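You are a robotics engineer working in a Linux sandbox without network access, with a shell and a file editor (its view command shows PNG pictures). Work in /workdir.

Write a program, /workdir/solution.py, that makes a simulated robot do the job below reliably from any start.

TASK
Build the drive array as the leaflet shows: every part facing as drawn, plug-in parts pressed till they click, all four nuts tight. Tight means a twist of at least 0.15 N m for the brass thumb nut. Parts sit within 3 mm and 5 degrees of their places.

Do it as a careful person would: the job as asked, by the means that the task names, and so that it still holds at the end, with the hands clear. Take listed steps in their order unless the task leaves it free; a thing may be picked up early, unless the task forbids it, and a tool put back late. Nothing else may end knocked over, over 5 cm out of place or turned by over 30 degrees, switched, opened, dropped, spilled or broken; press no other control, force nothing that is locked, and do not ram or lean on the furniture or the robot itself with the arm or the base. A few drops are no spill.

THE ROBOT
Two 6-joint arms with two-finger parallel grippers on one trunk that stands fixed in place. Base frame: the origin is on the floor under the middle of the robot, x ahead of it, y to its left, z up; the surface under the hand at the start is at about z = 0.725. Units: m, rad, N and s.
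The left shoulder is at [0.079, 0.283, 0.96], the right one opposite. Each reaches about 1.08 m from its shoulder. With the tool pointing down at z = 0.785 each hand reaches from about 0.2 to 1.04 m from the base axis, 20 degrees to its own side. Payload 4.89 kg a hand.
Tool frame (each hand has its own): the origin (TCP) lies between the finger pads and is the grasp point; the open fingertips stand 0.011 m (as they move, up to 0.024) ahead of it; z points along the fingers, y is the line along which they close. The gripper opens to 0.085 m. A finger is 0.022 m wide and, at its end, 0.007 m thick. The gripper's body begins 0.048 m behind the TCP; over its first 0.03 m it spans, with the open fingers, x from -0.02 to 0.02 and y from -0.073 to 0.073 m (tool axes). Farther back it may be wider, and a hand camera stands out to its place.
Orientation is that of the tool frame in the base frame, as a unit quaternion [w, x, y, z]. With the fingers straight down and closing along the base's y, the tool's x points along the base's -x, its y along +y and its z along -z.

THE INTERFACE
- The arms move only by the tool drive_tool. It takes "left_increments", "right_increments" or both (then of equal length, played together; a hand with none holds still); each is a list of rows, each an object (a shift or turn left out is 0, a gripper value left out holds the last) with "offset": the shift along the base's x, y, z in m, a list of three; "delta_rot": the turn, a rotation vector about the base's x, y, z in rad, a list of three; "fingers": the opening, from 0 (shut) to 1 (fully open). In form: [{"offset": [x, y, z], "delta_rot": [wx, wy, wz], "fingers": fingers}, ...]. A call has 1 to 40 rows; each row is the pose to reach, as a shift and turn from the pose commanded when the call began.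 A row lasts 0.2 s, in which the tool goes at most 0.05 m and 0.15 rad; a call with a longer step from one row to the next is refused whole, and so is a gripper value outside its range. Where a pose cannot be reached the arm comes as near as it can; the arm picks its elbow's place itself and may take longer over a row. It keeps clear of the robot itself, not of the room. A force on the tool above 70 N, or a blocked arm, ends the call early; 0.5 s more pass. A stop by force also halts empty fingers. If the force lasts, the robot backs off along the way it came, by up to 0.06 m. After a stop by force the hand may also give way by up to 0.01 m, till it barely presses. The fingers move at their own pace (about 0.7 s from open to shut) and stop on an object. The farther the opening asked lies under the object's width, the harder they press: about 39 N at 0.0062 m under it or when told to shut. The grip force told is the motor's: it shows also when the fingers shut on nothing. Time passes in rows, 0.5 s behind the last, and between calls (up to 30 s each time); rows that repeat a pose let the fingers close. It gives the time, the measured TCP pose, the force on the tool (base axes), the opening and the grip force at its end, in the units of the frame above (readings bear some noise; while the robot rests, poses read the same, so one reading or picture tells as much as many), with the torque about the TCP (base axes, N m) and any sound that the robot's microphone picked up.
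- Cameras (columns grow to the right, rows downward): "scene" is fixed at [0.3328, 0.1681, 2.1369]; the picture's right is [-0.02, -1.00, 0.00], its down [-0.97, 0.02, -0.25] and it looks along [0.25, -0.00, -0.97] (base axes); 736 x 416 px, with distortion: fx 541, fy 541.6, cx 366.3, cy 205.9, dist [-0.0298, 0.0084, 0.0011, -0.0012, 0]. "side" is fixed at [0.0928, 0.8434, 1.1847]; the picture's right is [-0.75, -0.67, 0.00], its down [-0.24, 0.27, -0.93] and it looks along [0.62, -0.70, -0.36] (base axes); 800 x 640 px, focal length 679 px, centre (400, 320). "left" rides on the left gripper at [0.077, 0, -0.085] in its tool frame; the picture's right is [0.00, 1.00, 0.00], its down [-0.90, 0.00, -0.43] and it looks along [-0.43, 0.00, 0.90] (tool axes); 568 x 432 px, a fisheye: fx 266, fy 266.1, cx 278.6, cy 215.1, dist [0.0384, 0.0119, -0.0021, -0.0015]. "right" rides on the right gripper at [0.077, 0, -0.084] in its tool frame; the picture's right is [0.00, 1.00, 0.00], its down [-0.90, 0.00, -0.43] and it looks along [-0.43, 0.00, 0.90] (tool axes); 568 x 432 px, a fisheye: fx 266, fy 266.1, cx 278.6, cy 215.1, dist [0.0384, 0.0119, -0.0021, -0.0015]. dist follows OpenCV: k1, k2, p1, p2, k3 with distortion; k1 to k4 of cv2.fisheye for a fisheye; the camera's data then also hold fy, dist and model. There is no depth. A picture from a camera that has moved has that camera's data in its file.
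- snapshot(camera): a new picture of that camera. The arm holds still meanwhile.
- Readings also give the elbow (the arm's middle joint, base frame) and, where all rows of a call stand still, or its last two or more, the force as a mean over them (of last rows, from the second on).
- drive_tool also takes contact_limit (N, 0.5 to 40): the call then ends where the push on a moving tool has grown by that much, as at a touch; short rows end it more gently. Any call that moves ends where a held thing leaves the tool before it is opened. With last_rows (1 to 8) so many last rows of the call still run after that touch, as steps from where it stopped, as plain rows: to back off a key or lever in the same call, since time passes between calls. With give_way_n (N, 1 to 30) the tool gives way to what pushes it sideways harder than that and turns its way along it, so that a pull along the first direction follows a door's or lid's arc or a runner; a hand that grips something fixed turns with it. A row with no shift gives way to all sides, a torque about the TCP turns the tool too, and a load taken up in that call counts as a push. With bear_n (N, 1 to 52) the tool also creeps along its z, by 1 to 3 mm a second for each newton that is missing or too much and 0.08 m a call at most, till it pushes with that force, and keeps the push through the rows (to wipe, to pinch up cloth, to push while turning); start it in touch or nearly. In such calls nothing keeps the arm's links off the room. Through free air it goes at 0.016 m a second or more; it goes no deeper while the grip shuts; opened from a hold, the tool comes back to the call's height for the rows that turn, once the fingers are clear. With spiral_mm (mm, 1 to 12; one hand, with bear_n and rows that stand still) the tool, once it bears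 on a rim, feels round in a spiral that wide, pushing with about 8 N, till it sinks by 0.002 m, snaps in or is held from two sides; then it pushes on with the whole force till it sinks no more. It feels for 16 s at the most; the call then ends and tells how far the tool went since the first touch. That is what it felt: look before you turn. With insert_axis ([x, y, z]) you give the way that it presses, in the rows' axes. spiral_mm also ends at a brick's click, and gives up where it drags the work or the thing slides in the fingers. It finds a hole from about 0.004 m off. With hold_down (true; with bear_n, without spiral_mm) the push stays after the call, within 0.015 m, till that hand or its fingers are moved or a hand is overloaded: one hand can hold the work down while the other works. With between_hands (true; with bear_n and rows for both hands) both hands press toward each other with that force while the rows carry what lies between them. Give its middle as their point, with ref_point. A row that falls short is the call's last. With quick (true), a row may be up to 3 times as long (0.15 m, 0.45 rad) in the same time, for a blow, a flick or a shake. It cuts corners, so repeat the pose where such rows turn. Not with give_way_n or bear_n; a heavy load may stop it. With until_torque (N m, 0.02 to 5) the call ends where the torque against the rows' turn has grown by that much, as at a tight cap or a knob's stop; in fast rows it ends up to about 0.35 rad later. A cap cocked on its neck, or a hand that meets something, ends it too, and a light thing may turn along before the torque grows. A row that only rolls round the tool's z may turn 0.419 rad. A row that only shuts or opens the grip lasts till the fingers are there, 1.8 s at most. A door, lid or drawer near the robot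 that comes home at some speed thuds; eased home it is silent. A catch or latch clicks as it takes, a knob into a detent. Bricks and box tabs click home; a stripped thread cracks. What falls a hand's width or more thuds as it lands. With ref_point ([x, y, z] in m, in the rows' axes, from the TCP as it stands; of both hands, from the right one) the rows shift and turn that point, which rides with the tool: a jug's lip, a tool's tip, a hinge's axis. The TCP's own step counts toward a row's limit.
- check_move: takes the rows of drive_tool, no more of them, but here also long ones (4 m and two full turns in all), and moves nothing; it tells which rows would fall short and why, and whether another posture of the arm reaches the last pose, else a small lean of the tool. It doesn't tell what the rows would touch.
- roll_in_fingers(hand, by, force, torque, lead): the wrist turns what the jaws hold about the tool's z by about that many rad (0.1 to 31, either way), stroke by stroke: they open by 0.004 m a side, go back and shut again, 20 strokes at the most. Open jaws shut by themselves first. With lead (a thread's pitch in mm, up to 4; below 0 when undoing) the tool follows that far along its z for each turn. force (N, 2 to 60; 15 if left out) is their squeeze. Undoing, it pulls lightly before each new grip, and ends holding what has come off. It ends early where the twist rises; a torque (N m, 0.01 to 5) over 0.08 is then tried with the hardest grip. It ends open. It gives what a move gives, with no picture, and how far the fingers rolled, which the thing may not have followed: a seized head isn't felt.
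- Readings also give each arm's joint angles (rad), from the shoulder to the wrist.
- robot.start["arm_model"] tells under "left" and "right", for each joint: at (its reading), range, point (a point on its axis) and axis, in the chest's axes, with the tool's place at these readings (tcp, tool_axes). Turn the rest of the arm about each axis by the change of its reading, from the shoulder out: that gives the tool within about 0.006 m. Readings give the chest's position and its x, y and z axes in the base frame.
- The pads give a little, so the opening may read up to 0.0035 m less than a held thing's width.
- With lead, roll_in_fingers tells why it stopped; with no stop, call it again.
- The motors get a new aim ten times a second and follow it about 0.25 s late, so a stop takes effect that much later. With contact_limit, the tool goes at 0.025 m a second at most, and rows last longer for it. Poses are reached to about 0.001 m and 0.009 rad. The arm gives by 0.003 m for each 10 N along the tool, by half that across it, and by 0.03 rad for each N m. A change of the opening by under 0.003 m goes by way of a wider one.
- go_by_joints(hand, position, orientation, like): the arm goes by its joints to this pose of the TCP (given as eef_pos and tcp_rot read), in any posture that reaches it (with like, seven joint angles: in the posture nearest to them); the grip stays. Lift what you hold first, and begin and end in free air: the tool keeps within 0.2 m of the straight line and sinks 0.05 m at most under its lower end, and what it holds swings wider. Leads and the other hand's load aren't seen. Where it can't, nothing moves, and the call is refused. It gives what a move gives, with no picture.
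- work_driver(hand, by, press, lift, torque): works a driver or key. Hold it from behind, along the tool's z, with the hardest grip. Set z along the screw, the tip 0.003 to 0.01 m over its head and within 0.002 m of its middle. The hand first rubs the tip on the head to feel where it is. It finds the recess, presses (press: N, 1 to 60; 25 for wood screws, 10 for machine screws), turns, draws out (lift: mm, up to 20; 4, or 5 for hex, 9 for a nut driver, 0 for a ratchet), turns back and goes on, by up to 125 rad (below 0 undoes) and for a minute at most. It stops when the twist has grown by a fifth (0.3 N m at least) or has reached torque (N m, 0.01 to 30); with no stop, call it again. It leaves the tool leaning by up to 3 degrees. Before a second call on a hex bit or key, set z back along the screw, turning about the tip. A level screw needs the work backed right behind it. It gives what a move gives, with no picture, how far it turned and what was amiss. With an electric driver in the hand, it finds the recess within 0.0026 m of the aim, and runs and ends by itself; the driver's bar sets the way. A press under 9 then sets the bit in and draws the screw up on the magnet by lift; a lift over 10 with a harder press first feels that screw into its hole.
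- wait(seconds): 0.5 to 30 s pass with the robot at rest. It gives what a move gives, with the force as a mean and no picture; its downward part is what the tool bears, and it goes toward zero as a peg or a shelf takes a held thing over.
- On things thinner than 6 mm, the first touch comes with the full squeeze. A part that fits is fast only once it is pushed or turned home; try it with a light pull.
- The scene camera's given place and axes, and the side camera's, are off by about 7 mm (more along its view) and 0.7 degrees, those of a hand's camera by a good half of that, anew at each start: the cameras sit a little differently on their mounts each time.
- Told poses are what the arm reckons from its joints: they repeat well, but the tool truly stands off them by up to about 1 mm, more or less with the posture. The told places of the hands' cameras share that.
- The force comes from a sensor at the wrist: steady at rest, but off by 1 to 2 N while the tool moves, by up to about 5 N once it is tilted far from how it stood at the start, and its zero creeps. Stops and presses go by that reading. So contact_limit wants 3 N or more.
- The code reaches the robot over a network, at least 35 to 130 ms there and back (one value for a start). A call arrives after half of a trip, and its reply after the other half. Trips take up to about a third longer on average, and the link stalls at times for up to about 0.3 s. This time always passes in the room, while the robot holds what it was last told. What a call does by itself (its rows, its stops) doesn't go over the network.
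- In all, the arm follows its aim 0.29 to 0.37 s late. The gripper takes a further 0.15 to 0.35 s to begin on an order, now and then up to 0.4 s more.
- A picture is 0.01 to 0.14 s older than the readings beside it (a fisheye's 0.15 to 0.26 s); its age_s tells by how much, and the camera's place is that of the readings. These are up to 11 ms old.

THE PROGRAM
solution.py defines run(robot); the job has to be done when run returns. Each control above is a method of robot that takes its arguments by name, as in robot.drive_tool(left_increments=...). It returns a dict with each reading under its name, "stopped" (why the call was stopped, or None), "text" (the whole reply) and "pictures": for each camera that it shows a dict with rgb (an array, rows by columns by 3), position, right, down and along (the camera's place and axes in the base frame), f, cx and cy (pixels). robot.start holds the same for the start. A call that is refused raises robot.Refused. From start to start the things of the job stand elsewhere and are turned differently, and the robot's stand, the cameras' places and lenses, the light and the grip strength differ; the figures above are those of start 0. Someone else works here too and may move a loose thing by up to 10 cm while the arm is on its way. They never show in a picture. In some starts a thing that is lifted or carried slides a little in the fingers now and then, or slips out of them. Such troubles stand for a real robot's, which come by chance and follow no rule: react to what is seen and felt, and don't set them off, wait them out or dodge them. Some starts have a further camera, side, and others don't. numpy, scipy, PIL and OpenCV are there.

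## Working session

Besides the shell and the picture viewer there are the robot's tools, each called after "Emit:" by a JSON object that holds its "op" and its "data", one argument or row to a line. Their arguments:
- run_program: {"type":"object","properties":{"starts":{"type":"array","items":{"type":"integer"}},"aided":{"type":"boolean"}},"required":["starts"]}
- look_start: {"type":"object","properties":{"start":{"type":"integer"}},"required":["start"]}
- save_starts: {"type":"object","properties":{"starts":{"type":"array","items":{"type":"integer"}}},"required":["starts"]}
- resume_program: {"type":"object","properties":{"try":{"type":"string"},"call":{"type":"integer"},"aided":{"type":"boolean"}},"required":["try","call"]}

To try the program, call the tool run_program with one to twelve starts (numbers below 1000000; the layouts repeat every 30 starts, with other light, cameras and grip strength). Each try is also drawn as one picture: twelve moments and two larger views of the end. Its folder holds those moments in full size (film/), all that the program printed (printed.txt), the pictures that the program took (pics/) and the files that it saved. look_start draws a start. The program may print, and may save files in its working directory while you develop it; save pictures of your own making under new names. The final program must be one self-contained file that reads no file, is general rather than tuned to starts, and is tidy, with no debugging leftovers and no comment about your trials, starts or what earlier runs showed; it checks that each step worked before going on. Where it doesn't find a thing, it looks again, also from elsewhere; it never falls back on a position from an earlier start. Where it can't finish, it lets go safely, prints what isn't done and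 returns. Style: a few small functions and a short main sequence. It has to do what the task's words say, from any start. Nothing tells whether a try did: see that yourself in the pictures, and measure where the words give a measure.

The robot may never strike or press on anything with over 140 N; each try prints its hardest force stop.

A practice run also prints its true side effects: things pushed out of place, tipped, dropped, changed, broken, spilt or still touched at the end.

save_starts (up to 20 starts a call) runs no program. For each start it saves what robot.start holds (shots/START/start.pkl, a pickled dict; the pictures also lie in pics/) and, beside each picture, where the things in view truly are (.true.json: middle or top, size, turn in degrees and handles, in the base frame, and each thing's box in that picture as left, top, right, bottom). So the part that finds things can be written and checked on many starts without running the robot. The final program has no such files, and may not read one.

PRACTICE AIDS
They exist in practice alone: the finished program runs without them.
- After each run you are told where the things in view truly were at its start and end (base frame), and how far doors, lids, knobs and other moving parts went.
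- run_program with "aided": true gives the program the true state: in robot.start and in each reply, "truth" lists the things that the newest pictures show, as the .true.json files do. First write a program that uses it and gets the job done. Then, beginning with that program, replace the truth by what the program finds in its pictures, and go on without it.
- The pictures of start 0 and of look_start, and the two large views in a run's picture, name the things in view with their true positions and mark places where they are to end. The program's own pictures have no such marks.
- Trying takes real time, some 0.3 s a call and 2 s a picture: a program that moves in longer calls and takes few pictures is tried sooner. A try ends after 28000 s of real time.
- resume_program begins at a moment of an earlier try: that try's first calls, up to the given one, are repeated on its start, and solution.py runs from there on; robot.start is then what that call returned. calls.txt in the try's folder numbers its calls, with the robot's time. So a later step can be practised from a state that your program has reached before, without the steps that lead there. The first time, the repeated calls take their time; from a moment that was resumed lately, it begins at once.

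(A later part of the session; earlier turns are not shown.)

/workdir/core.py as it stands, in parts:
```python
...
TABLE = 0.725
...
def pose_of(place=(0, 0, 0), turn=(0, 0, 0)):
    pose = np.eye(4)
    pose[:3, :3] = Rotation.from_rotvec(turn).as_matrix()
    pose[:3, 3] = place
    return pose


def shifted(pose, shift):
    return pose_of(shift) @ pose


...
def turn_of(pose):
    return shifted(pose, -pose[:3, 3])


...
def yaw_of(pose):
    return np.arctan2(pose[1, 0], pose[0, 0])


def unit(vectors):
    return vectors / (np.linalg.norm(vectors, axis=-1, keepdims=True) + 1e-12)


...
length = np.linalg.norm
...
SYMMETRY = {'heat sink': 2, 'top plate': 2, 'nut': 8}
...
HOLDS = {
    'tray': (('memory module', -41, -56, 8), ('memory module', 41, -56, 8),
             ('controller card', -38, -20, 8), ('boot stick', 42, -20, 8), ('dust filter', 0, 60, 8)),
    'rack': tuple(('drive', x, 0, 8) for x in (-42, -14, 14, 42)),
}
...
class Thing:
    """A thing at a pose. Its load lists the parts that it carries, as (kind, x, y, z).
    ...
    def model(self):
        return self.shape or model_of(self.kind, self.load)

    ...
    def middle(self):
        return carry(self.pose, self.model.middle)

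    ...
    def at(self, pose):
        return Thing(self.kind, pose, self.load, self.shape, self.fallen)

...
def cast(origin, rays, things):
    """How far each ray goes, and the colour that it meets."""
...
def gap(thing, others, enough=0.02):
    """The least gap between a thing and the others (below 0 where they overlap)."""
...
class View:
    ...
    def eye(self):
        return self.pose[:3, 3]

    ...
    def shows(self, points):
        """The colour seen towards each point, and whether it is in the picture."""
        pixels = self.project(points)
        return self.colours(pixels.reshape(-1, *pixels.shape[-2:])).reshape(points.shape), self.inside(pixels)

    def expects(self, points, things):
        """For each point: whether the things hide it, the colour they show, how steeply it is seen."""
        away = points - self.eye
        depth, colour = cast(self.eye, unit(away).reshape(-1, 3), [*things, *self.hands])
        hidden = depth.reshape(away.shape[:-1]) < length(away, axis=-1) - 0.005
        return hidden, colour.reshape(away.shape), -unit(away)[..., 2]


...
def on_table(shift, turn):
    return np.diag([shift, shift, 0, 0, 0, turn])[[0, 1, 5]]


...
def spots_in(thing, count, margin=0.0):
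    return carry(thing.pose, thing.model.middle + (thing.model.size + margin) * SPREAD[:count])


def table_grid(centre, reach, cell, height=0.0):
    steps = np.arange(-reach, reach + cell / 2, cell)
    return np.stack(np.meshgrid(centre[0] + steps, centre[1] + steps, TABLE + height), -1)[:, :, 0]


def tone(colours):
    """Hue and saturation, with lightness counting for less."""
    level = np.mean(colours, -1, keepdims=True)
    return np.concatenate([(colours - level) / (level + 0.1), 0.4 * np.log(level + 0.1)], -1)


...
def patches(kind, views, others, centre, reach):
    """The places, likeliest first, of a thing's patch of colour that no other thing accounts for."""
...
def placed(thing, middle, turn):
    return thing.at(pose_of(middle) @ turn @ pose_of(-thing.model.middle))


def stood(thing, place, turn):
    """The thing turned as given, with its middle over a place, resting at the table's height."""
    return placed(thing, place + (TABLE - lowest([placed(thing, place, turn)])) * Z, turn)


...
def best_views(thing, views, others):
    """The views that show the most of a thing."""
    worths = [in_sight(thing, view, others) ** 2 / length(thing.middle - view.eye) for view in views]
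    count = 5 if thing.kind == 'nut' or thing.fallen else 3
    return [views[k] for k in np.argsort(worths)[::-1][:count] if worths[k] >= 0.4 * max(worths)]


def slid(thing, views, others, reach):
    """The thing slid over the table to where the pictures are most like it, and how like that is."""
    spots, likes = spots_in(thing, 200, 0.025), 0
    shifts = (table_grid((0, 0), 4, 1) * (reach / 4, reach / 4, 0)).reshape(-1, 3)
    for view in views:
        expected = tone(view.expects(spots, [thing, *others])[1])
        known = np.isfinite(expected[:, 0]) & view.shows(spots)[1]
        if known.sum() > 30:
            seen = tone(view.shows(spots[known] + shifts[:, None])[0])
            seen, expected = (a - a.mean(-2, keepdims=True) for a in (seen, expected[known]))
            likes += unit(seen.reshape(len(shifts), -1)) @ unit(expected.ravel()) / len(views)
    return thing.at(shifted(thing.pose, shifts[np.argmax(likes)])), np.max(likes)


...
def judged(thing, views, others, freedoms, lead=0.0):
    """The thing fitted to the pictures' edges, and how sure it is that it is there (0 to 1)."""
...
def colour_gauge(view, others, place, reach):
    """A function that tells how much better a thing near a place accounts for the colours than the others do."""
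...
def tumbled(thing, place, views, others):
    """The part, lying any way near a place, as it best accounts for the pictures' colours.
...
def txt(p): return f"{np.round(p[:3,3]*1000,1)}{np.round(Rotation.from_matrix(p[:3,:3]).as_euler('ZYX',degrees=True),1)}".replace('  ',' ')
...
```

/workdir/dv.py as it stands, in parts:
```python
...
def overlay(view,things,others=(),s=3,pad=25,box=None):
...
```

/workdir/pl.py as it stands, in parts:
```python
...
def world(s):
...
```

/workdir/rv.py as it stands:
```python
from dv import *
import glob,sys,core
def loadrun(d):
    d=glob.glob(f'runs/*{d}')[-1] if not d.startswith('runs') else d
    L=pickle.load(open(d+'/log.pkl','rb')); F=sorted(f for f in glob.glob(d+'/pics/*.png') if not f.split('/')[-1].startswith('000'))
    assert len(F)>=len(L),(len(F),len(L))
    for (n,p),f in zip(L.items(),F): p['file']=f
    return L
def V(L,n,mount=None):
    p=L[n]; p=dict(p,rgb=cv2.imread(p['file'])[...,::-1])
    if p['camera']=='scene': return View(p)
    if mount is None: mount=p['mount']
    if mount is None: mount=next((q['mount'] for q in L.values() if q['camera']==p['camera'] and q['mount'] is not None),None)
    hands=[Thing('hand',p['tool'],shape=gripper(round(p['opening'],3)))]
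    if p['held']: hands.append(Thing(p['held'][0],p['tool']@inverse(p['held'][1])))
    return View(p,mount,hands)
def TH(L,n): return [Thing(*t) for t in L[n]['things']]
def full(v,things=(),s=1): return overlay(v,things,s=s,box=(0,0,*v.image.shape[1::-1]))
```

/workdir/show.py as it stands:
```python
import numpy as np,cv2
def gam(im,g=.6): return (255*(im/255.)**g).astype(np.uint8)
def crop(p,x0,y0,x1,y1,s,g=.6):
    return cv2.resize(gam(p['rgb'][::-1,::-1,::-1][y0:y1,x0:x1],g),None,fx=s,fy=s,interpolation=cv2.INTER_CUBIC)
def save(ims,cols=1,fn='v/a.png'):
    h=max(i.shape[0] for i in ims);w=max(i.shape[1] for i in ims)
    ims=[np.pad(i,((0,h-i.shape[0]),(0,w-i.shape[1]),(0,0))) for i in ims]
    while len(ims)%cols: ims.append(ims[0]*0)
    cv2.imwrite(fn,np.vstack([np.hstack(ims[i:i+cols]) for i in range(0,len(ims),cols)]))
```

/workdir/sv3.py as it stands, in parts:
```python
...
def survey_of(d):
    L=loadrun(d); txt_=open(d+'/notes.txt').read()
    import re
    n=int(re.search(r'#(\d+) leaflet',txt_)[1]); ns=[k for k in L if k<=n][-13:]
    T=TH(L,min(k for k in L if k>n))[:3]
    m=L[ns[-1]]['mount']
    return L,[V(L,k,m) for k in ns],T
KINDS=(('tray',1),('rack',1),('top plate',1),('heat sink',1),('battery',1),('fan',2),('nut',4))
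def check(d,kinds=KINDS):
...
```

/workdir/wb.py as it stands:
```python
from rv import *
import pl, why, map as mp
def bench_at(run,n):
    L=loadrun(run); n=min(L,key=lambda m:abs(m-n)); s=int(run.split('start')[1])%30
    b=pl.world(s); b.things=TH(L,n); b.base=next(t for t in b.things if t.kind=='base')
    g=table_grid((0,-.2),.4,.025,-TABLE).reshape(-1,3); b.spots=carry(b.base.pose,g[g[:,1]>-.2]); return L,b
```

View /workdir/v/a.png

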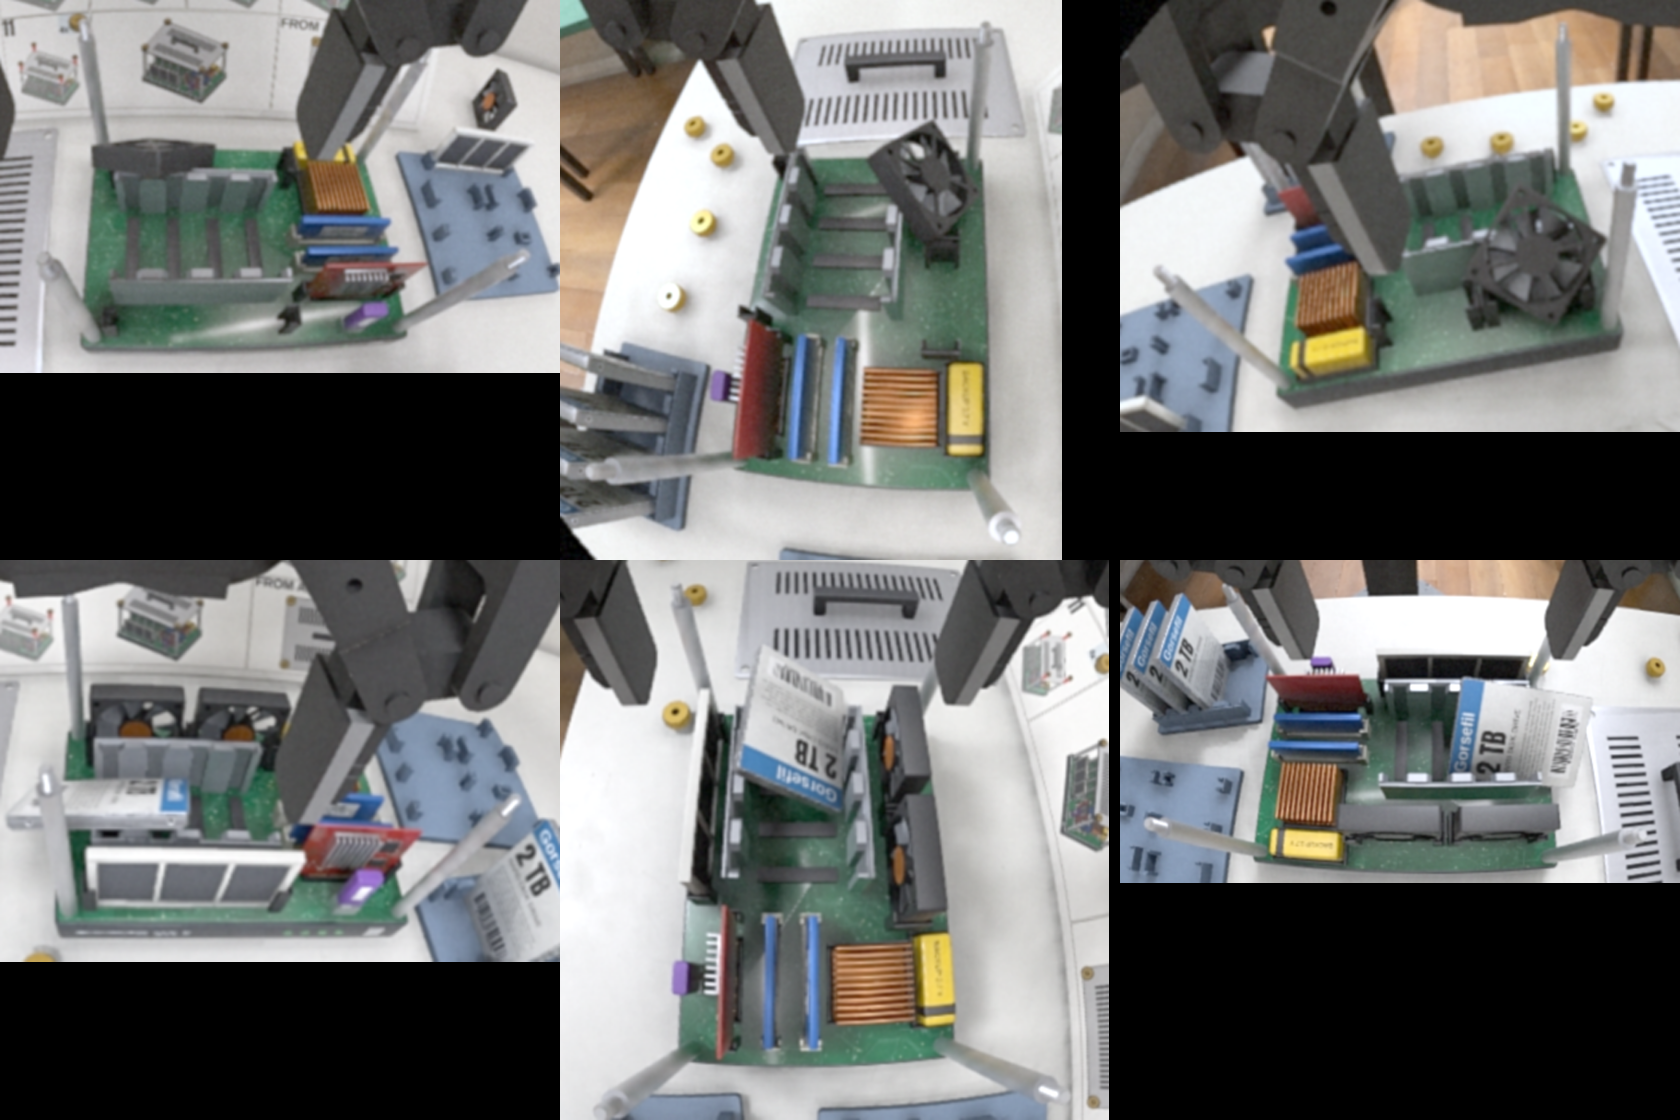

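```bash
cd /workdir; export OMP_NUM_THREADS=1 OPENBLAS_NUM_THREADS=1; cat drops.py t5.py; cat > t7.py <<'E'
from wb import *
import show,time
L=loadrun('014_start174'); ns=[219,221,223]; T=TH(L,219); vs=[V(L,n) for n in ns]; base=T[0]
fan=Thing('fan',pose_of((.8613,.3165,.8994),-np.pi/2*Z),fallen=True)
ps=patches('fan',vs,T,fan.middle,.18); print(ps)
place=ps[0]
g=[colour_gauge(v,T,np.array([.85,.31,.78]),.08) for v in vs]
m=lambda t,w=-.5:[round(x(t,w),1) for x in g]
c=[placed(fan,np.array([.856,.317,.788]),turn_of(base.pose)@pose_of(turn=np.radians(a)*Y)) for a in (63,-63)]
f=Thing('fan',pose_of((.8336,.2806,.7857),-np.pi/2*Z)@pose_of(turn=np.pi/2*X),fallen=True)
for t in [*c,f]: print(txt(t),m(t),m(t,-.1),round(gap(t,T)*1000,1))
for p in ps[:2]:
    t=tumbled(fan,p,vs,T); print('tumbled',txt(t),t.middle,m(t),round(gap(t,T)*1000,1))
    t,s=judged(t,vs,T,on_table(.004,.1),25); print('  ',txt(t),s,t.parts)
for t in c:
    t,s=judged(t,vs,T,on_table(.004,.1),25); print('  true',txt(t),s,t.parts)
show.save([overlay(v,[t],T,3,30) for t in (t,f) for v in vs],3)
E
time python t7.py
```

```text
from rv import *
def cases():
    out=[]
    for d in sorted(glob.glob('runs/013_*')):
        L=loadrun(d); prev=None
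        for kind,a,b,pose,origin in pickle.load(open(d+'/drops.pkl','rb')):
            ns=[n for n in L if a<n<=b]; th=TH(L,ns[0])
            known=[t.part(s) for t in th for s in (None,*t.load) if t.part(s).kind==kind]
            c=[t for n in ns for t in L[n]['truth'] if NAMES.get(t['name'],t['name'])==kind and all(length(np.array(t['centre'])-k.middle)>.008 for k in known)]
            part=Thing(kind,pose); t=min(c,key=lambda t:length(np.array(t['centre'])-part.middle)) if c else None
            out.append(dict(run=d,L=L,ns=ns,kind=kind,pose=pose,origin=origin,true=t,things=th))
    return out
if __name__=='__main__':
  for i,c in enumerate(cases()):
    t=c['true']; p=Thing(c['kind'],c['pose']); o=Thing(c['kind'],c['origin'])
    print(i,c['run'][14:],c['kind'][:6],f"h{(c['pose'][2,3]-TABLE)*1000:.0f} carried{length((p.middle-o.middle)[:2])*1000:.0f}",*([f"rolled{length((t['centre']-p.middle)[:2])*1000:.0f} z{(t['centre'][2]-TABLE)*1000:.0f} tilt{t['tilt']}"] if t else ['--']),end=' | ' if i%2==0 else '\n')
  print(t)
from drops import *
import time,pl
C=cases(); part=int(sys.argv[1]); R={}
sel=[i for i,c in enumerate(C) if not c['true'] or c['true']['centre'][2]>.7]
if sys.argv[2:]: sel=list(map(int,sys.argv[2:]))
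def err(g,c): return (f"{length(g.middle-c['true']['centre'])*1000:.0f}mm" if c['true'] else f'z{(g.middle[2]-TABLE)*1000:.0f}')+f" T{np.degrees(np.arccos(np.clip(g.pose[2,2],-1,1))):.0f}"
core.note=lambda *a:None; core.true_of=lambda *a:''
for i in sel[part::2]:
    c=C[i]; vs=[V(c['L'],n) for n in c['ns']]; t0=time.time(); k=c['kind']
    b=pl.world(int(c['run'].split('start')[1])%30); b.things=list(c['things']); b.base=b.things[0]
    t=Thing(k,c['origin'] if length((c['origin']-c['pose'])[:2,3])<.015 else c['pose'],fallen=True); b.missing=[t]; calls=[vs]
    def look(*a):
        if calls: return calls.pop()
        raise Trouble('x')
    b.look_from=look; o='--'
    try:
        seek(b,t); o=err(t,c); R[i]=(t.pose,t.pose); o+=f' {time.time()-t0:.0f}s'
        b.base.load=tuple(SEATS[:[s[0] for s in SEATS].index(k)]) if i not in (38,42,43,46,50) else ()
        seated=b.base.part(next(s for s in SEATS if s[0]==k))
        if p:=plan_fitting(b.arms,b.things,t,None,seated): o+=f' fit{p.cost:.1f}'
        elif p:=plan_regrip(b.arms,b.things,t,b.spots,seated): o+=f' regrip{p.cost:.1f}->{t.at(p.goal).rest}'
        else: o+=' NOPLAN'
    except Trouble: pass
    print(i,k[:6],f"T{c['true'] and c['true']['tilt']}: {o} {time.time()-t0:.0f}s",flush=True)
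pickle.dump(R,open(f'/tmp/R{part}.pkl','wb'))
[[0.9612     0.28583333 0.76      ]
 [0.95653333 0.41183333 0.76      ]
 [0.88186667 0.32316667 0.76      ]
 [0.7652     0.3325     0.76      ]
 [0.77453333 0.25316667 0.76      ]
 [0.8492     0.3045     0.76      ]
 [0.83053333 0.35583333 0.76      ]
 [0.77453333 0.2765     0.76      ]
 [0.81186667 0.1645     0.76      ]
 [0.78853333 0.21583333 0.76      ]
 [0.89586667 0.15983333 0.76      ]
 [0.70453333 0.1645     0.76      ]
 [0.8072     0.46316667 0.76      ]]
fan [856.1 343.7 774.4] [-90.03  63.    -0.  ] [np.float64(39.9), np.float64(54.0), np.float64(133.7)] [np.float64(42.1), np.float64(55.5), np.float64(134.6)] -7.7
fan [856.1 290.3 774.4] [-90.03 -63.     0.  ] [np.float64(40.4), np.float64(49.7), np.float64(134.3)] [np.float64(42.7), np.float64(51.2), np.float64(134.8)] -8.3
fan [833.6 280.6 785.7] [-90.   0.  90.] [np.float64(89.1), np.float64(84.8), np.float64(58.5)] [np.float64(89.1), np.float64(84.8), np.float64(58.9)] -0.1
tumbled fan [988.5 278.2 794.2] [-102.09   18.7   150.22] [0.97576271 0.28945932 0.76952509] [np.float64(23.6), np.float64(0.0), np.float64(0.0)] -15.2
   fan [990.1 279.7 795.5] [-107.14   15.55  152.87] 0.0 (np.float64(0.640625), np.float64(0.45669051791680054))
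tumbled fan [958.3 419.8 757.3] [-101.26   -7.01 -107.92] [0.9860902  0.41309915 0.74822794] [np.float64(5.7), np.float64(0.0), np.float64(0.0)] -41.3
   fan [961.3 417.2 759.7] [ -94.01   -2.42 -108.03] 0.0 (np.float64(0.40714285714285714), np.float64(0.40346341040212813))
  true fan [855.2 342.  768.6] [-84.34  55.49   3.77] 0.22422664786067878 (np.float64(0.25586854460093894), np.float64(0.7679636269856265))
  true fan [863.4 290.4 775. ] [-90.63 -62.09   1.27] 0.174558474600655 (np.float64(0.20821917808219179), np.float64(0.7028140268421145))
real	0m15.054s
user	0m14.982s
sys	0m0.068s
```

```bash
cd /workdir; for s in 170 172; do echo == $s; n=$(grep -n HOOK runs/014_start$s/notes.txt | tail -1 | cut -d: -f1); tail -n +$n runs/014_start$s/notes.txt | cut -c1-170 | grep -v "!! drive_tool the\|over rel\|touch rel\|locate base" | head -36; done
```

```text
== 170
#465 HOOK drop nut [694.5 195.5 778.5][ 42.9 -42.8 -31.8] 
#467 Trouble: the nut slipped out of the fingers
#477 guess nut [682.4 207.9 779.4][-92.4 -0.  50.2] 15,12 0.052319947152446034
#477 found nut [691.5 193.4 748. ][-58.1  0. 130.1] 68,69 true [112.1 103.8 -84. ] 21 tilt 0
#477 ===== ('nut', 106, 71, 139) left tilt 0 width 0.022 0.039999999999999994 0.039999999999999994 0.09
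#485 locate nut [647.7 192.3 725.1][33.1 0. -0. ] 99,75 0.85 by [ 0.3 0.2 -0. ][0.1 0. 0. ]
#487 locate nut [647.6 192.3 725.1][34.1 0.  0. ] 99,73 0.85 by [0. 0. 0.][ 1. -0. 0.]
#489   shut [647.9 191.8 753.8][153.8 -0.3 179.6] F [0.  0.2 0.1] open 21.1 grip 38.8 
#492    in hand [ 1.3 -2.2 -3.5][ 0. -0.1 -0.2] 0.75 true [-101.4   99.7  -30.1] -83 tilt 0
#494    in hand [ 1.3 -2.3 -3.2][0. 1.4 2.4] 0.73 true [-101.    99.5  -22.1] -83 tilt 0
#497   spiral rel [-1.5 -1.7 5.8][-0.4 -0.5 -0.7] F [ 1.2 -0.7  0.3] open 20.3 grip 38.4 the left tool went since the first touch: [-0.0001, -0.0025, -0.0035] | stopped i
#500    seated [2.4 2.6 2.3][-0.  0.1 -0.2] 0.99 0.62 true [   1.8 -141.7    6. ] 53 tilt 0
#500 relay nut [691.5 193.4 748. ][-58.1  0. 130.1]  [645.4 145.2 736. ][-135.  0.  90.]
#508 locate nut [691.1 188.8 746. ][-51.7  0. 145.2] 72,75 0.64 by [3.8 0.2 3.4][-4.2 4.9 15. ]
#510 locate nut [695.4 192.1 736. ][-52.5  0.  90. ] 64,74 0.45 by [ 0.7 -3.3 -2.2][-0. -2.2 0. ]
#510 Trouble: the nut needs another grip
#511 relay nut [695.4 192.1 736. ][-52.5  0.  90. ]  [640.5 150.2 725.1][90. 0. 0.]
#518 locate nut [694.9 190.3 738.9][-54.3  0.  90. ] 68,76 0.5 by [1.2 2.9 1.5][-0. -1.7 0. ]
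#520 locate nut [694.2 189.3 740.4][-56.2  0.  90. ] 61,75 0.38 by [0.3 1.5 1.1][-0. -1.9 -0. ]
#522   shut [670.1 173.1 753.6][ 33.5 -55.3 -179.8] F [-1.7  1.8  0.9] open 0.0 grip 28.9 
#523 Trouble: the nut was missed by the fingers
#532 guess nut [697.9 192.2 736. ][-66.7  0.  90. ] 58,81 0.5236709404251986
#532 found nut [697.9 192.2 736. ][-66.7  0.  90. ] 58,81 true [108.5 141.  -10.4] 30 tilt 0
#532 relay nut [697.9 192.2 736. ][-66.7  0.  90. ]  [640.5 150.2 725.1][90. 0. 0.]
#540 locate nut [696. 191.1 738.6][-69.3  0.  90. ] 73,75 0.53 by [0.3 2.6 2.2][-0. -2.7 0. ]
#542 locate nut [695.3 190.7 739.5][-70.1  0.  90. ] 62,74 0.38 by [0.2 0.9 0.8][-0. -0.8 -0. ]
#544   shut [667.8 180.8 753.8][ 20.4 -55.6 179.8] F [-2.5  1.7  1. ] open 0.0 grip 31.0 
#545 Trouble: the nut was missed by the fingers
#554 guess nut [697.9 188.3 740.2][-68.3  0.  90. ] 65,79 0.5786477354931342
#554 found nut [697.9 188.3 740.2][-68.3  0.  90. ] 65,79 true [104.6 136.8 -15. ] 31 tilt 0
#554 relay nut [697.9 188.3 740.2][-68.3  0.  90. ]  [640.5 150.2 725.1][90. 0. 0.]
#562 locate nut [698.3 188.4 739.3][-68.2  0.  90. ] 75,75 0.61 by [ 0. -1. -0.4][ 0.  0.1 -0. ]
#564 locate nut [698.4 188.2 738.7][-68.8  0.  90. ] 68,75 0.4 by [ 0.2 -0.5 -0. ][-0. -0.6 0. ]
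#566   shut [671. 178.1 752.5][ 21.2 -55.6 -180. ] F [-2.6  2.   1.5] open 0.0 grip 28.3 
#567 Trouble: the nut was missed by the fingers
#576 guess nut [701.8 191.1 736. ][-72.2  0.  90. ] 57,80 0.508100021133976
== 172
#397 HOOK drop nut [705.3 36.6 788.9][ 27.9 -42.8 -32.2] 
#399 Trouble: the nut slipped out of the fingers
#409 guess nut [706.8 30.6 725.1][ 7.9 -0.  0. ] 45,55 0.33356381984712696
#409 found nut [703.5 48.5 745.3][ 0.3 0. 56.5] 69,58 true [ -91.4  108.4 -189.4] 77 tilt 90
#409 relay nut [617.3 258.2 736. ][-103.6  -0.  90. ]  [615.5 199.9 725.1][-45.  0.  0.]
#417 locate nut [616.6 258.7 736. ][-105.3  0.  90. ] 77,71 0.76 by [-0.3 0.  0.9][-0. -1.7 0. ]
#419 locate nut [616.4 258.9 736. ][-102.6  0.  90. ] 73,71 0.7 by [-0.2 0.  0.2][-0.  2.8 -0. ]
#421   shut [589.1 264.8 753.6][ 167.3  43.9 -179.7] F [-0.9 -1.3  0.7] open 20.4 grip 23.7 
#427 ===== ('nut', 106, 71, 139) right tilt 0 width 0.022 0.039999999999999994 0.039999999999999994 0.34
#430 locate nut [616. 198.7 725.1][-45.  0.  0.] 94,80 0.84 by [ 1.2 -0.5 0. ][0. 0. 0.]
#432 locate nut [615.9 198.4 725.1][-45.  0.  0.] 97,79 0.88 by [ 0.1 -0.3 0. ][0. 0. 0.]
#434   shut [616.4 197.8 753.4][-1.651e+02 -1.000e-01 -1.798e+02] F [-1.3  0.   0.9] open 21.6 grip 23.9 
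#437    in hand [ 0.5 0.8 -1.2][-0.  0.4 -0.7] 0.69 true [-0.4  0.1  0.1] 68 tilt 0
#439    in hand [ 0.5 0.8 -1.1][-0.  0.7 -1.3] 0.81 true [-0.1  0.2  0.3] 68 tilt 0
#444    seated [0.7 2. 2.2][ 0. -0.1 -0.4] 0.92 0.7 true [ 0.3 -0.1  6. ] -67 tilt 0
#451 locate nut [713.2 45.1 741.3][ 2.7 -0. 54.9] 30,24 0.21 by [ 9.7 -5.2 0.6][ 1.3 2. -1.5]
#460 guess nut [712.5 47.3 743.2][ 5.3 0. 55.5] 32,20 0.14373213251009578
#460 found nut [706.3 37.6 730.4][-0.7 0. 55.5] 63,58 true [163.8  70.  149.9] 24 tilt 0
#460 Trouble: the nut was not where it had been
#469 locate nut [705.8 38.7 731. ][ 2.3 0. 63.3] 64,58 0.55 by [-0.5 1.1 -0.5][1.7 2.4 7.9]
#477 locate nut [706.5 37.6 731.1][ 0.5 0. 57.7] 69,58 0.58 by [ 0.7 -0.4 1. ][-0.8 -1.6 -5.6]
#485 locate nut [706.5 38. 731.1][-1.7 -0. 57.7] 62,58 0.49 by [-0.  0.2 -0.4][-1.2 -1.9 -0. ]
#493 locate nut [706.4 37.9 730.6][-0.4 0. 58.2] 68,57 0.57 by [-0.1 -0.4 -0.1][0.7 1.1 0.6]
#493 Trouble: the nut cannot be brought to its seat
#502 locate nut [706.5 37.9 730.9][-1.4 -0. 57.2] 65,58 0.55 by [0.1 0.2 0.1][-0.5 -0.9 -1. ]
#510 locate nut [706.8 37.6 730.9][-1.6 0. 59.6] 71,57 0.6 by [ 0.3 -0.2 0.2][-0.1 -0.2 2.3]
#518 locate nut [706.3 38.6 731.1][ 0.6 0. 61. ] 71,59 0.62 by [-0.6 0.7 -0.7][1.1 1.9 1.5]
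#526 locate nut [706.4 38.1 731.4][ 0.8 0. 60.1] 69,58 0.58 by [ 0.1 -0.  0.6][ 0.1 0.2 -0.9]
#526 Trouble: the nut cannot be brought to its seat
#535 locate nut [705.7 38. 730.8][-1.2 0. 58.1] 66,59 0.51 by [-0.7 -0.6 -0.2][-1. -1.7 -2. ]
#543 locate nut [706.  39.2 730.9][ 1.7 0. 66.1] 60,56 0.53 by [ 0.3 0.7 -1. ][1.5 2.5 8.1]
#551 locate nut [706.6 37.9 731.1][-1.  0. 58.2] 63,59 0.51 by [ 0.5 -0.3 1.4][-1.1 -2.5 -7.9]
#559 locate nut [706.4 38.6 730.7][ 0.3 0. 64.5] 67,57 0.54 by [-0.2 0. -0.8][0.7 1.1 6.3]
#559 Trouble: the nut cannot be brought to its seat
#568 locate nut [706.3 37.9 730.7][ 0.4 0. 59.8] 71,58 0.61 by [-0.1 -0.3 0.6][ 0.1 0.1 -4.6]
#576 locate nut [706.4 37.9 730.8][ 0.9 -0. 58.5] 74,58 0.61 by [0.1 0.1 0. ][ 0.2 0.4 -1.3]
```

```bash
cd /workdir; export OMP_NUM_THREADS=1 OPENBLAS_NUM_THREADS=1; cat > t7.py <<'E'
from wb import *
import show,time
ims=[]
for run,ns,p in (('014_start170',range(500,521),(.694,.191,.736)),('014_start172',range(461,478),(.706,.038,.733))):
    L=loadrun(run); ns=[n for n in ns if n in L][-6:]
    for n in ns:
        T=TH(L,n); t=min((t for t in T if t.kind=='nut'),key=lambda t:length(t.middle-p)); v=V(L,n)
        im=raw(v,t,6,14); s=280/max(im.shape[:2]); ims.append(cv2.resize(im,None,fx=s,fy=s))
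    for n in ns:
        T=TH(L,n); t=min((t for t in T if t.kind=='nut'),key=lambda t:length(t.middle-p)); v=V(L,n)
        try: im=overlay(v,[t],[o for o in T if o is not t],6,18); s=280/max(im.shape[:2]); ims.append(cv2.resize(im,None,fx=s,fy=s))
        except Exception as e: ims.append(ims[-1]*0)
show.save(ims,6)
E
python t7.py
```

```text
(no output)
```

View /workdir/v/a.png

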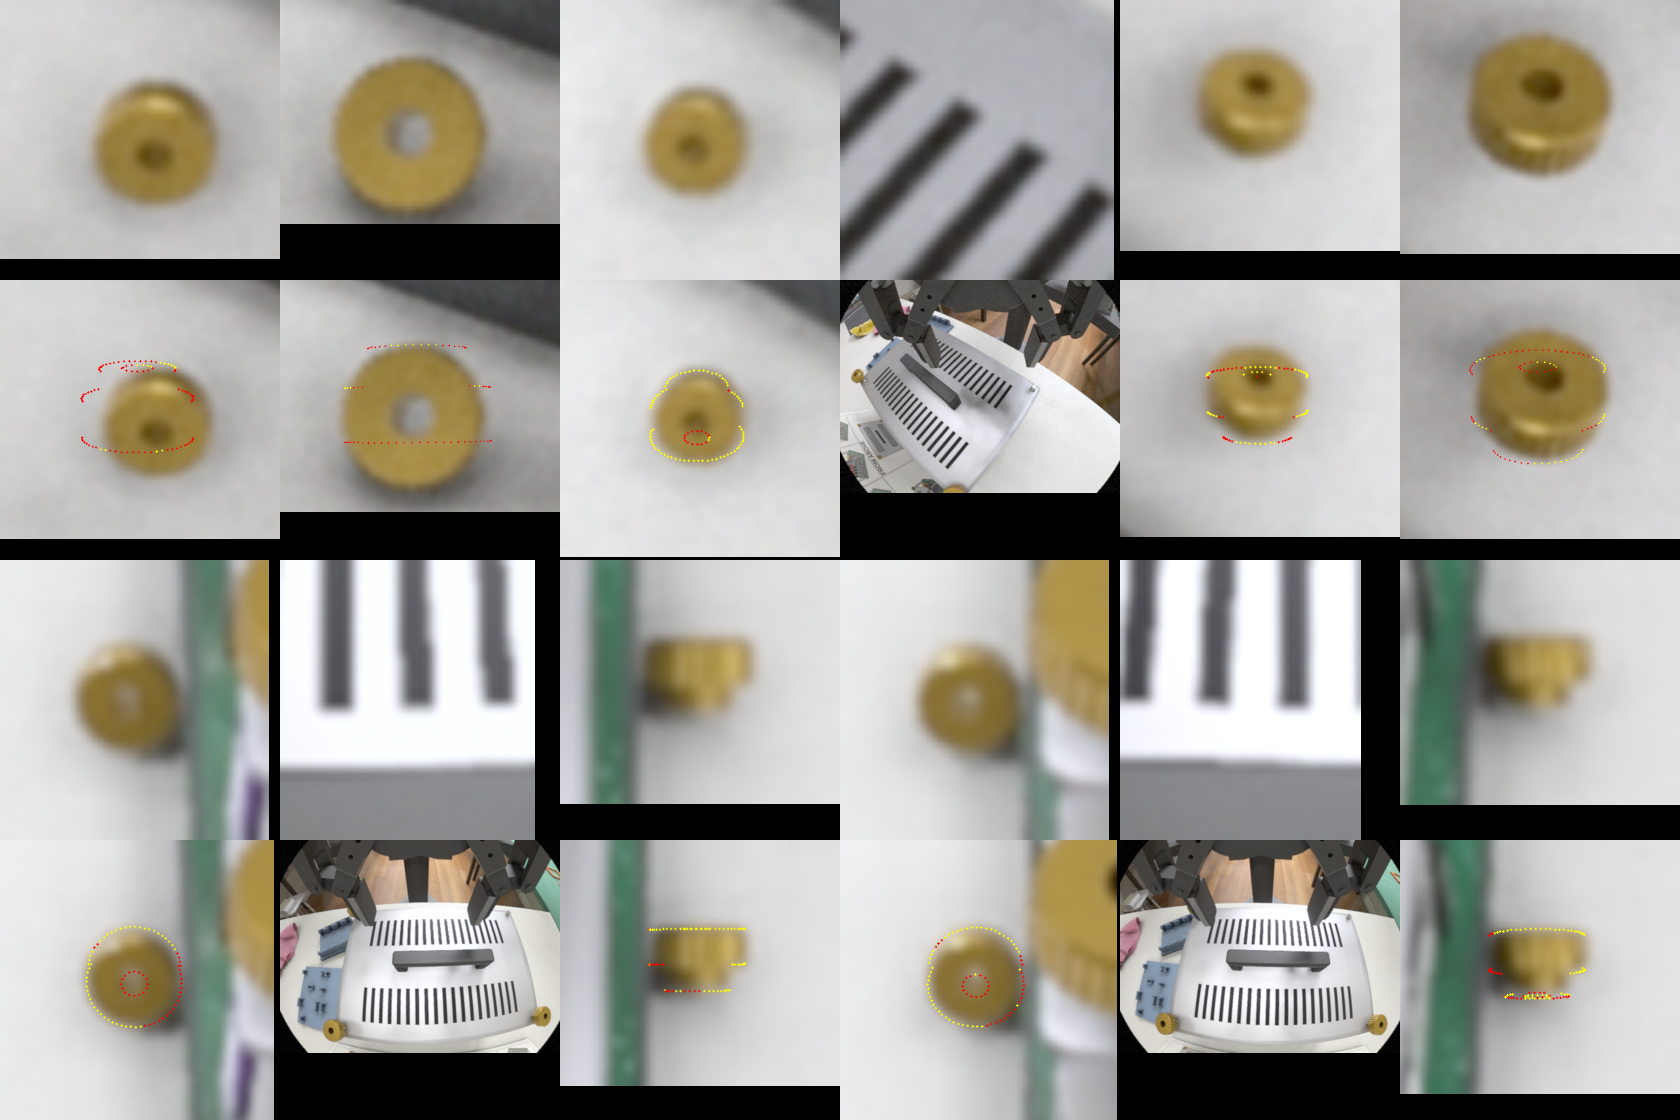

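```bash
cd /workdir; export OMP_NUM_THREADS=1 OPENBLAS_NUM_THREADS=1; cp -r src src_014; cat > t8.py <<'E'
from sv3 import *
def slid2(thing, views, others, reach, N, G, blur=0):
    spots, likes = spots_in(thing, N, 0.025), 0
    shifts = (table_grid((0, 0), G, 1) * (reach / G, reach / G, 0)).reshape(-1, 3)
    for view in views:
        expected = tone(view.expects(spots, [thing, *others])[1])
        known = np.isfinite(expected[:, 0]) & view.shows(spots)[1]
        if known.sum() > 30:
            seen = tone(view.shows(spots[known] + shifts[:, None])[0])
            seen, expected = (a - a.mean(-2, keepdims=True) for a in (seen, expected[known]))
            likes += unit(seen.reshape(len(shifts), -1)) @ unit(expected.ravel()) / len(views)
    return thing.at(shifted(thing.pose, shifts[np.argmax(likes)])), np.max(likes)
for d,kinds in (('014_start167',('rack','top plate')),('011_start136',('rack',)),('014_start168',('top plate',)),('013_start22',('top plate',)),('013_start33',('top plate',))):
    d='runs/'+d; L,Vs,T=survey_of(d); W=pl.world(int(d.split('start')[1])%30).things; T+=[w for w in W if w.kind=='tray']
    for kind in kinds:
        w=next(w for w in W if w.kind==kind); th=Thing(kind,np.eye(4),HOLDS.get(kind,()))
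        ps=patches(kind,Vs,T,T[0].middle,.6); k=np.argmin(length((ps-w.middle)[:,:2],axis=1)); p=ps[k]
        vs=best_views(stood(th,p,np.eye(4)),Vs,T)
        print(d,kind,'patch',k,np.round((p-w.middle)[:2]*1000),'true like',round(slid2(w,vs[:2],T,.003,600,2)[1],2),round(slid2(w,vs,T,.003,600,2)[1],2),'judged',round(judged(w,vs,T,on_table(.006,.05))[1],2))
        for N,G in ((200,4),(600,4),(200,8),(600,8)):
            t=time.time(); R=sorted((slid2(stood(th,p,pose_of(turn=k*np.pi/12*Z)),vs[:2],T,.01+.55*th.model.radius,N,G) for k in range(24//SYMMETRY.get(kind,1))),key=lambda x:-x[1])
            print('  ',N,G,f'{time.time()-t:.1f}s',[f"{l:.2f}:{length((g.middle-w.middle)[:2])*1000:.0f}mm{(np.degrees(yaw_of(g.pose)-yaw_of(w.pose))+90)%180-90:.0f}" for g,l in R[:6]])
E
python t8.py
```

```text
runs/014_start167 rack patch 0 [ 18. -33.] true like 0.73 0.75 judged 0.42
   200 4 0.3s ['0.36:37mm-63', '0.35:37mm72', '0.35:25mm87', '0.34:37mm-33', '0.33:37mm-63', '0.33:37mm-78']
   600 4 0.9s ['0.37:37mm-63', '0.37:37mm87', '0.35:37mm-18', '0.33:37mm-33', '0.33:37mm-78', '0.32:37mm-18']
   200 8 0.7s ['0.40:25mm-3', '0.37:25mm-3', '0.36:37mm-63', '0.36:31mm87', '0.35:37mm72', '0.34:37mm-33']
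   600 8 2.4s ['0.39:25mm-3', '0.38:21mm87', '0.37:25mm-3', '0.37:37mm-63', '0.35:37mm-18', '0.33:37mm-33']
runs/014_start167 top plate patch 0 [21. 30.] true like 0.61 0.61 judged 0.65
   200 4 0.1s ['0.37:13mm11', '0.34:13mm71', '0.34:8mm86', '0.33:44mm-64', '0.32:44mm41', '0.32:23mm-79']
   600 4 0.4s ['0.35:8mm11', '0.32:23mm-79', '0.31:44mm-64', '0.29:8mm-4', '0.29:23mm41', '0.29:13mm71']
   200 8 0.4s ['0.40:3mm11', '0.39:32mm71', '0.38:10mm86', '0.38:21mm41', '0.38:29mm-64', '0.36:22mm-79']
   600 8 1.3s ['0.36:3mm11', '0.34:44mm-79', '0.33:3mm-4', '0.33:33mm-64', '0.32:10mm86', '0.30:13mm71']
runs/011_start136 rack patch 0 [ -6. -43.] true like 0.64 0.7 judged 0.44
   200 4 0.3s ['0.30:16mm72', '0.27:10mm27', '0.26:59mm-3', '0.25:10mm87', '0.24:10mm72', '0.23:16mm-78']
   600 4 0.8s ['0.27:10mm-3', '0.27:29mm12', '0.25:16mm72', '0.24:10mm87', '0.24:29mm-3', '0.24:20mm-18']
   200 8 0.7s ['0.32:22mm-3', '0.30:37mm87', '0.30:16mm72', '0.27:3mm72', '0.27:10mm27', '0.26:11mm12']
   600 8 2.0s ['0.33:22mm-3', '0.28:28mm-3', '0.27:29mm12', '0.27:39mm87', '0.25:16mm72', '0.24:14mm27']
runs/014_start168 top plate patch 0 [32. 10.] true like 0.58 0.65 judged 0.61
   200 4 0.2s ['0.41:33mm13', '0.39:33mm58', '0.37:33mm28', '0.37:33mm-47', '0.32:33mm-17', '0.32:33mm73']
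   600 4 0.4s ['0.36:33mm13', '0.36:33mm28', '0.35:33mm58', '0.33:33mm-17', '0.32:54mm43', '0.30:33mm73']
   200 8 0.4s ['0.45:43mm-2', '0.43:44mm13', '0.39:33mm58', '0.39:47mm43', '0.37:33mm28', '0.37:33mm-47']
   600 8 1.2s ['0.42:43mm-2', '0.41:44mm13', '0.38:57mm43', '0.36:33mm28', '0.35:33mm58', '0.34:43mm-17']
runs/013_start22 top plate patch 0 [18. 12.] true like 0.69 0.66 judged 0.39
   200 4 0.2s ['0.53:38mm-5', '0.44:12mm10', '0.41:38mm-50', '0.38:42mm25', '0.35:42mm40', '0.35:22mm-20']
   600 4 0.4s ['0.40:38mm-5', '0.35:11mm10', '0.34:42mm25', '0.33:38mm70', '0.30:42mm40', '0.29:52mm-50']
   200 8 0.4s ['0.53:38mm-5', '0.52:4mm10', '0.43:40mm25', '0.42:34mm-50', '0.41:29mm-20', '0.38:40mm40']
   600 8 1.1s ['0.43:7mm-5', '0.41:4mm10', '0.35:14mm70', '0.34:68mm-50', '0.34:40mm40', '0.34:42mm25']
runs/013_start33 top plate patch 0 [17. 12.] true like 0.78 0.7 judged 0.45
   200 4 0.2s ['0.41:35mm2', '0.35:13mm17', '0.34:13mm-13', '0.34:41mm32', '0.33:35mm-88', '0.33:62mm47']
   600 4 0.4s ['0.36:10mm2', '0.31:13mm17', '0.31:13mm-13', '0.28:20mm77', '0.28:41mm47', '0.27:40mm-43']
   200 8 0.4s ['0.51:5mm2', '0.37:24mm17', '0.34:5mm-13', '0.34:41mm32', '0.33:5mm77', '0.33:30mm62']
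   600 8 1.3s ['0.53:5mm2', '0.36:7mm-13', '0.31:14mm62', '0.31:13mm17', '0.31:5mm77', '0.29:30mm-43']
```

```bash
cd /workdir; export OMP_NUM_THREADS=1 OPENBLAS_NUM_THREADS=1; python -c "import cv2;print(cv2.__version__)"; cat > t8.py <<'E'
from sv3 import *
def slid2(thing, views, others, N, S):
    """The thing slid over the table to where the pictures are most like it, and how like that is."""
    cell, likes = thing.model.radius / N, 0
    steps, rim = int(0.55 * N + 0.01 / cell), 2 * int(0.012 / cell) + 1
    wide = table_grid(thing.middle, (1.3 * N + steps) * cell, cell, thing.middle[2] - TABLE)
    near = wide[steps:-steps, steps:-steps]
    for view in views:
        covered = np.isfinite(cast(view.eye, unit(near - view.eye).reshape(-1, 3), [thing])[0])
        covered = cv2.dilate(covered.reshape(near.shape[:2]).astype(np.uint8), np.ones((rim, rim))) > 0
        expected = np.ones(near.shape); expected[covered] = view.expects(near[covered], [thing, *others])[1]
        known = covered & np.isfinite(expected[..., 0]) & view.shows(near)[1]
        if known.sum() > 30:
            seen, expected = (cv2.GaussianBlur(tone(a).astype(np.float32), (0, 0), S) for a in (view.shows(wide)[0], np.nan_to_num(expected, nan=.4)))
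            likes += np.nan_to_num(cv2.matchTemplate(seen, expected, cv2.TM_CCOEFF_NORMED, mask=known.astype(np.float32)),posinf=0) / len(views)
    row, column = np.unravel_index(np.argmax(likes), (2 * steps + 1,) * 2)
    return thing.at(shifted(thing.pose, cell * np.array([column - steps, row - steps, 0]))), np.max(likes)
for d,kinds in (('014_start167',('rack','top plate','fan','battery')),('011_start136',('rack','fan')),('014_start168',('top plate',)),('013_start22',('top plate',)),('013_start33',('top plate','tray'))):
    d='runs/'+d; L,Vs,T=survey_of(d); W=pl.world(int(d.split('start')[1])%30).things; T+=[w for w in W if w.kind=='tray']
    for kind in kinds:
        if kind=='tray': T=T[:3]
        w=next(w for w in W if w.kind==kind); th=Thing(kind,np.eye(4),HOLDS.get(kind,()))
        ps=patches(kind,Vs,T,T[0].middle,.6); k=np.argmin(length((ps-w.middle)[:,:2],axis=1)); p=ps[k]
        vs=best_views(stood(th,p,np.eye(4)),Vs,T)
        print(d,kind,'patch',k,np.round((p-w.middle)[:2]*1000))
        for N,G in ((18,.7),(18,1.2),(26,1.2)):
            t=time.time(); R=sorted((slid2(stood(th,p,pose_of(turn=k*np.pi/12*Z)),vs,T,N,G) for k in range(24//SYMMETRY.get(kind,1))),key=lambda x:-x[1])
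            print('  ',N,G,f'{time.time()-t:.1f}s',[f"{l:.2f}:{length((g.middle-w.middle)[:2])*1000:.0f}mm{(np.degrees(yaw_of(g.pose)-yaw_of(w.pose))+90)%180-90:.0f}" for g,l in R[:5]])
E
python t8.py
```

```text
4.12.0
runs/014_start167 rack patch 0 [ 18. -33.]
   18 0.7 1.5s ['0.51:9mm-3', '0.47:9mm12', '0.45:9mm-3', '0.45:11mm12', '0.44:33mm-63']
   18 1.2 1.5s ['0.57:9mm-3', '0.55:9mm12', '0.53:29mm-78', '0.53:36mm-63', '0.53:29mm72']
   26 1.2 2.7s ['0.56:7mm-3', '0.49:10mm-3', '0.49:11mm12', '0.48:12mm12', '0.47:36mm-63']
runs/014_start167 top plate patch 0 [21. 30.]
   18 0.7 0.8s ['0.61:3mm-4', '0.57:10mm11', '0.50:6mm-19', '0.49:15mm71', '0.48:20mm86']
   18 1.2 0.8s ['0.69:9mm-4', '0.68:13mm11', '0.62:20mm86', '0.61:31mm-64', '0.60:15mm71']
   26 1.2 1.7s ['0.69:6mm11', '0.69:5mm-4', '0.61:33mm-79', '0.59:29mm-64', '0.58:21mm86']
runs/014_start167 fan patch 2 [5. 9.]
   18 0.7 1.8s ['0.77:5mm3', '0.76:5mm-12', '0.72:5mm3', '0.71:5mm-12', '0.70:6mm-27']
   18 1.2 1.8s ['0.79:6mm3', '0.78:6mm-12', '0.73:6mm-27', '0.73:5mm-12', '0.73:5mm3']
   26 1.2 3.2s ['0.78:4mm3', '0.77:5mm-12', '0.72:5mm3', '0.72:6mm-27', '0.71:5mm-12']
runs/014_start167 battery patch 1 [  8. -14.]
   18 0.7 1.3s ['0.92:1mm-3', '0.83:1mm12', '0.83:1mm-3', '0.76:3mm12', '0.73:2mm-18']
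   18 1.2 1.2s ['0.94:1mm-3', '0.87:1mm12', '0.86:1mm-3', '0.80:3mm12', '0.77:2mm-18']
   26 1.2 2.2s ['0.93:1mm-3', '0.84:2mm12', '0.84:2mm-3', '0.78:2mm12', '0.74:2mm-18']
runs/011_start136 rack patch 0 [ -6. -43.]
   18 0.7 1.3s ['0.61:14mm-3', '0.58:14mm12', '0.47:17mm-18', '0.46:10mm-3', '0.43:14mm12']
   18 1.2 1.3s ['0.65:14mm-3', '0.63:14mm12', '0.56:13mm-18', '0.53:10mm-3', '0.51:9mm12']
   26 1.2 2.4s ['0.63:12mm-3', '0.61:11mm12', '0.52:11mm-3', '0.52:14mm-18', '0.48:11mm12']
runs/011_start136 fan patch 4 [15. -4.]
   18 0.7 1.4s ['0.93:4mm-4', '0.91:4mm-4', '0.85:3mm11', '0.84:3mm11', '0.73:5mm-19']
   18 1.2 1.3s ['0.95:4mm-4', '0.93:4mm-4', '0.88:3mm11', '0.88:3mm11', '0.77:5mm-19']
   26 1.2 2.5s ['0.94:6mm-4', '0.92:2mm-4', '0.86:2mm11', '0.86:2mm11', '0.74:4mm-19']
runs/014_start168 top plate patch 0 [32. 10.]
   18 0.7 0.8s ['0.52:16mm13', '0.49:16mm-2', '0.48:33mm28', '0.48:26mm-62', '0.47:33mm43']
   18 1.2 0.8s ['0.61:24mm13', '0.56:16mm-2', '0.54:33mm28', '0.53:33mm43', '0.53:33mm-17']
   26 1.2 1.6s ['0.61:21mm-2', '0.60:27mm13', '0.56:38mm43', '0.55:33mm58', '0.55:38mm28']
runs/013_start22 top plate patch 0 [18. 12.]
   18 0.7 0.7s ['0.64:5mm-5', '0.54:12mm10', '0.49:33mm-20', '0.47:28mm55', '0.47:16mm70']
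   18 1.2 0.7s ['0.70:16mm-5', '0.64:16mm10', '0.59:27mm-20', '0.59:22mm55', '0.58:22mm70']
   26 1.2 1.4s ['0.66:14mm-5', '0.62:14mm10', '0.58:21mm-20', '0.54:30mm40', '0.53:29mm55']
runs/013_start33 top plate patch 0 [17. 12.]
   18 0.7 0.7s ['0.51:28mm2', '0.48:28mm-13', '0.47:27mm-43', '0.45:18mm62', '0.45:5mm17']
   18 1.2 0.7s ['0.58:20mm-13', '0.56:28mm2', '0.56:11mm62', '0.55:5mm17', '0.54:37mm-73']
   26 1.2 1.4s ['0.78:2mm2', '0.68:14mm-13', '0.63:7mm17', '0.56:31mm47', '0.55:33mm32']
runs/013_start33 tray patch 0 [ 15. -10.]
   18 0.7 1.6s ['0.76:4mm-0', '0.55:13mm15', '0.51:5mm-15', '0.42:19mm30', '0.36:22mm45']
   18 1.2 1.6s ['0.79:4mm-0', '0.63:13mm15', '0.60:5mm-15', '0.50:22mm30', '0.44:22mm45']
   26 1.2 3.3s ['0.82:2mm-0', '0.60:11mm15', '0.59:3mm-15', '0.47:21mm30', '0.40:21mm45']
```

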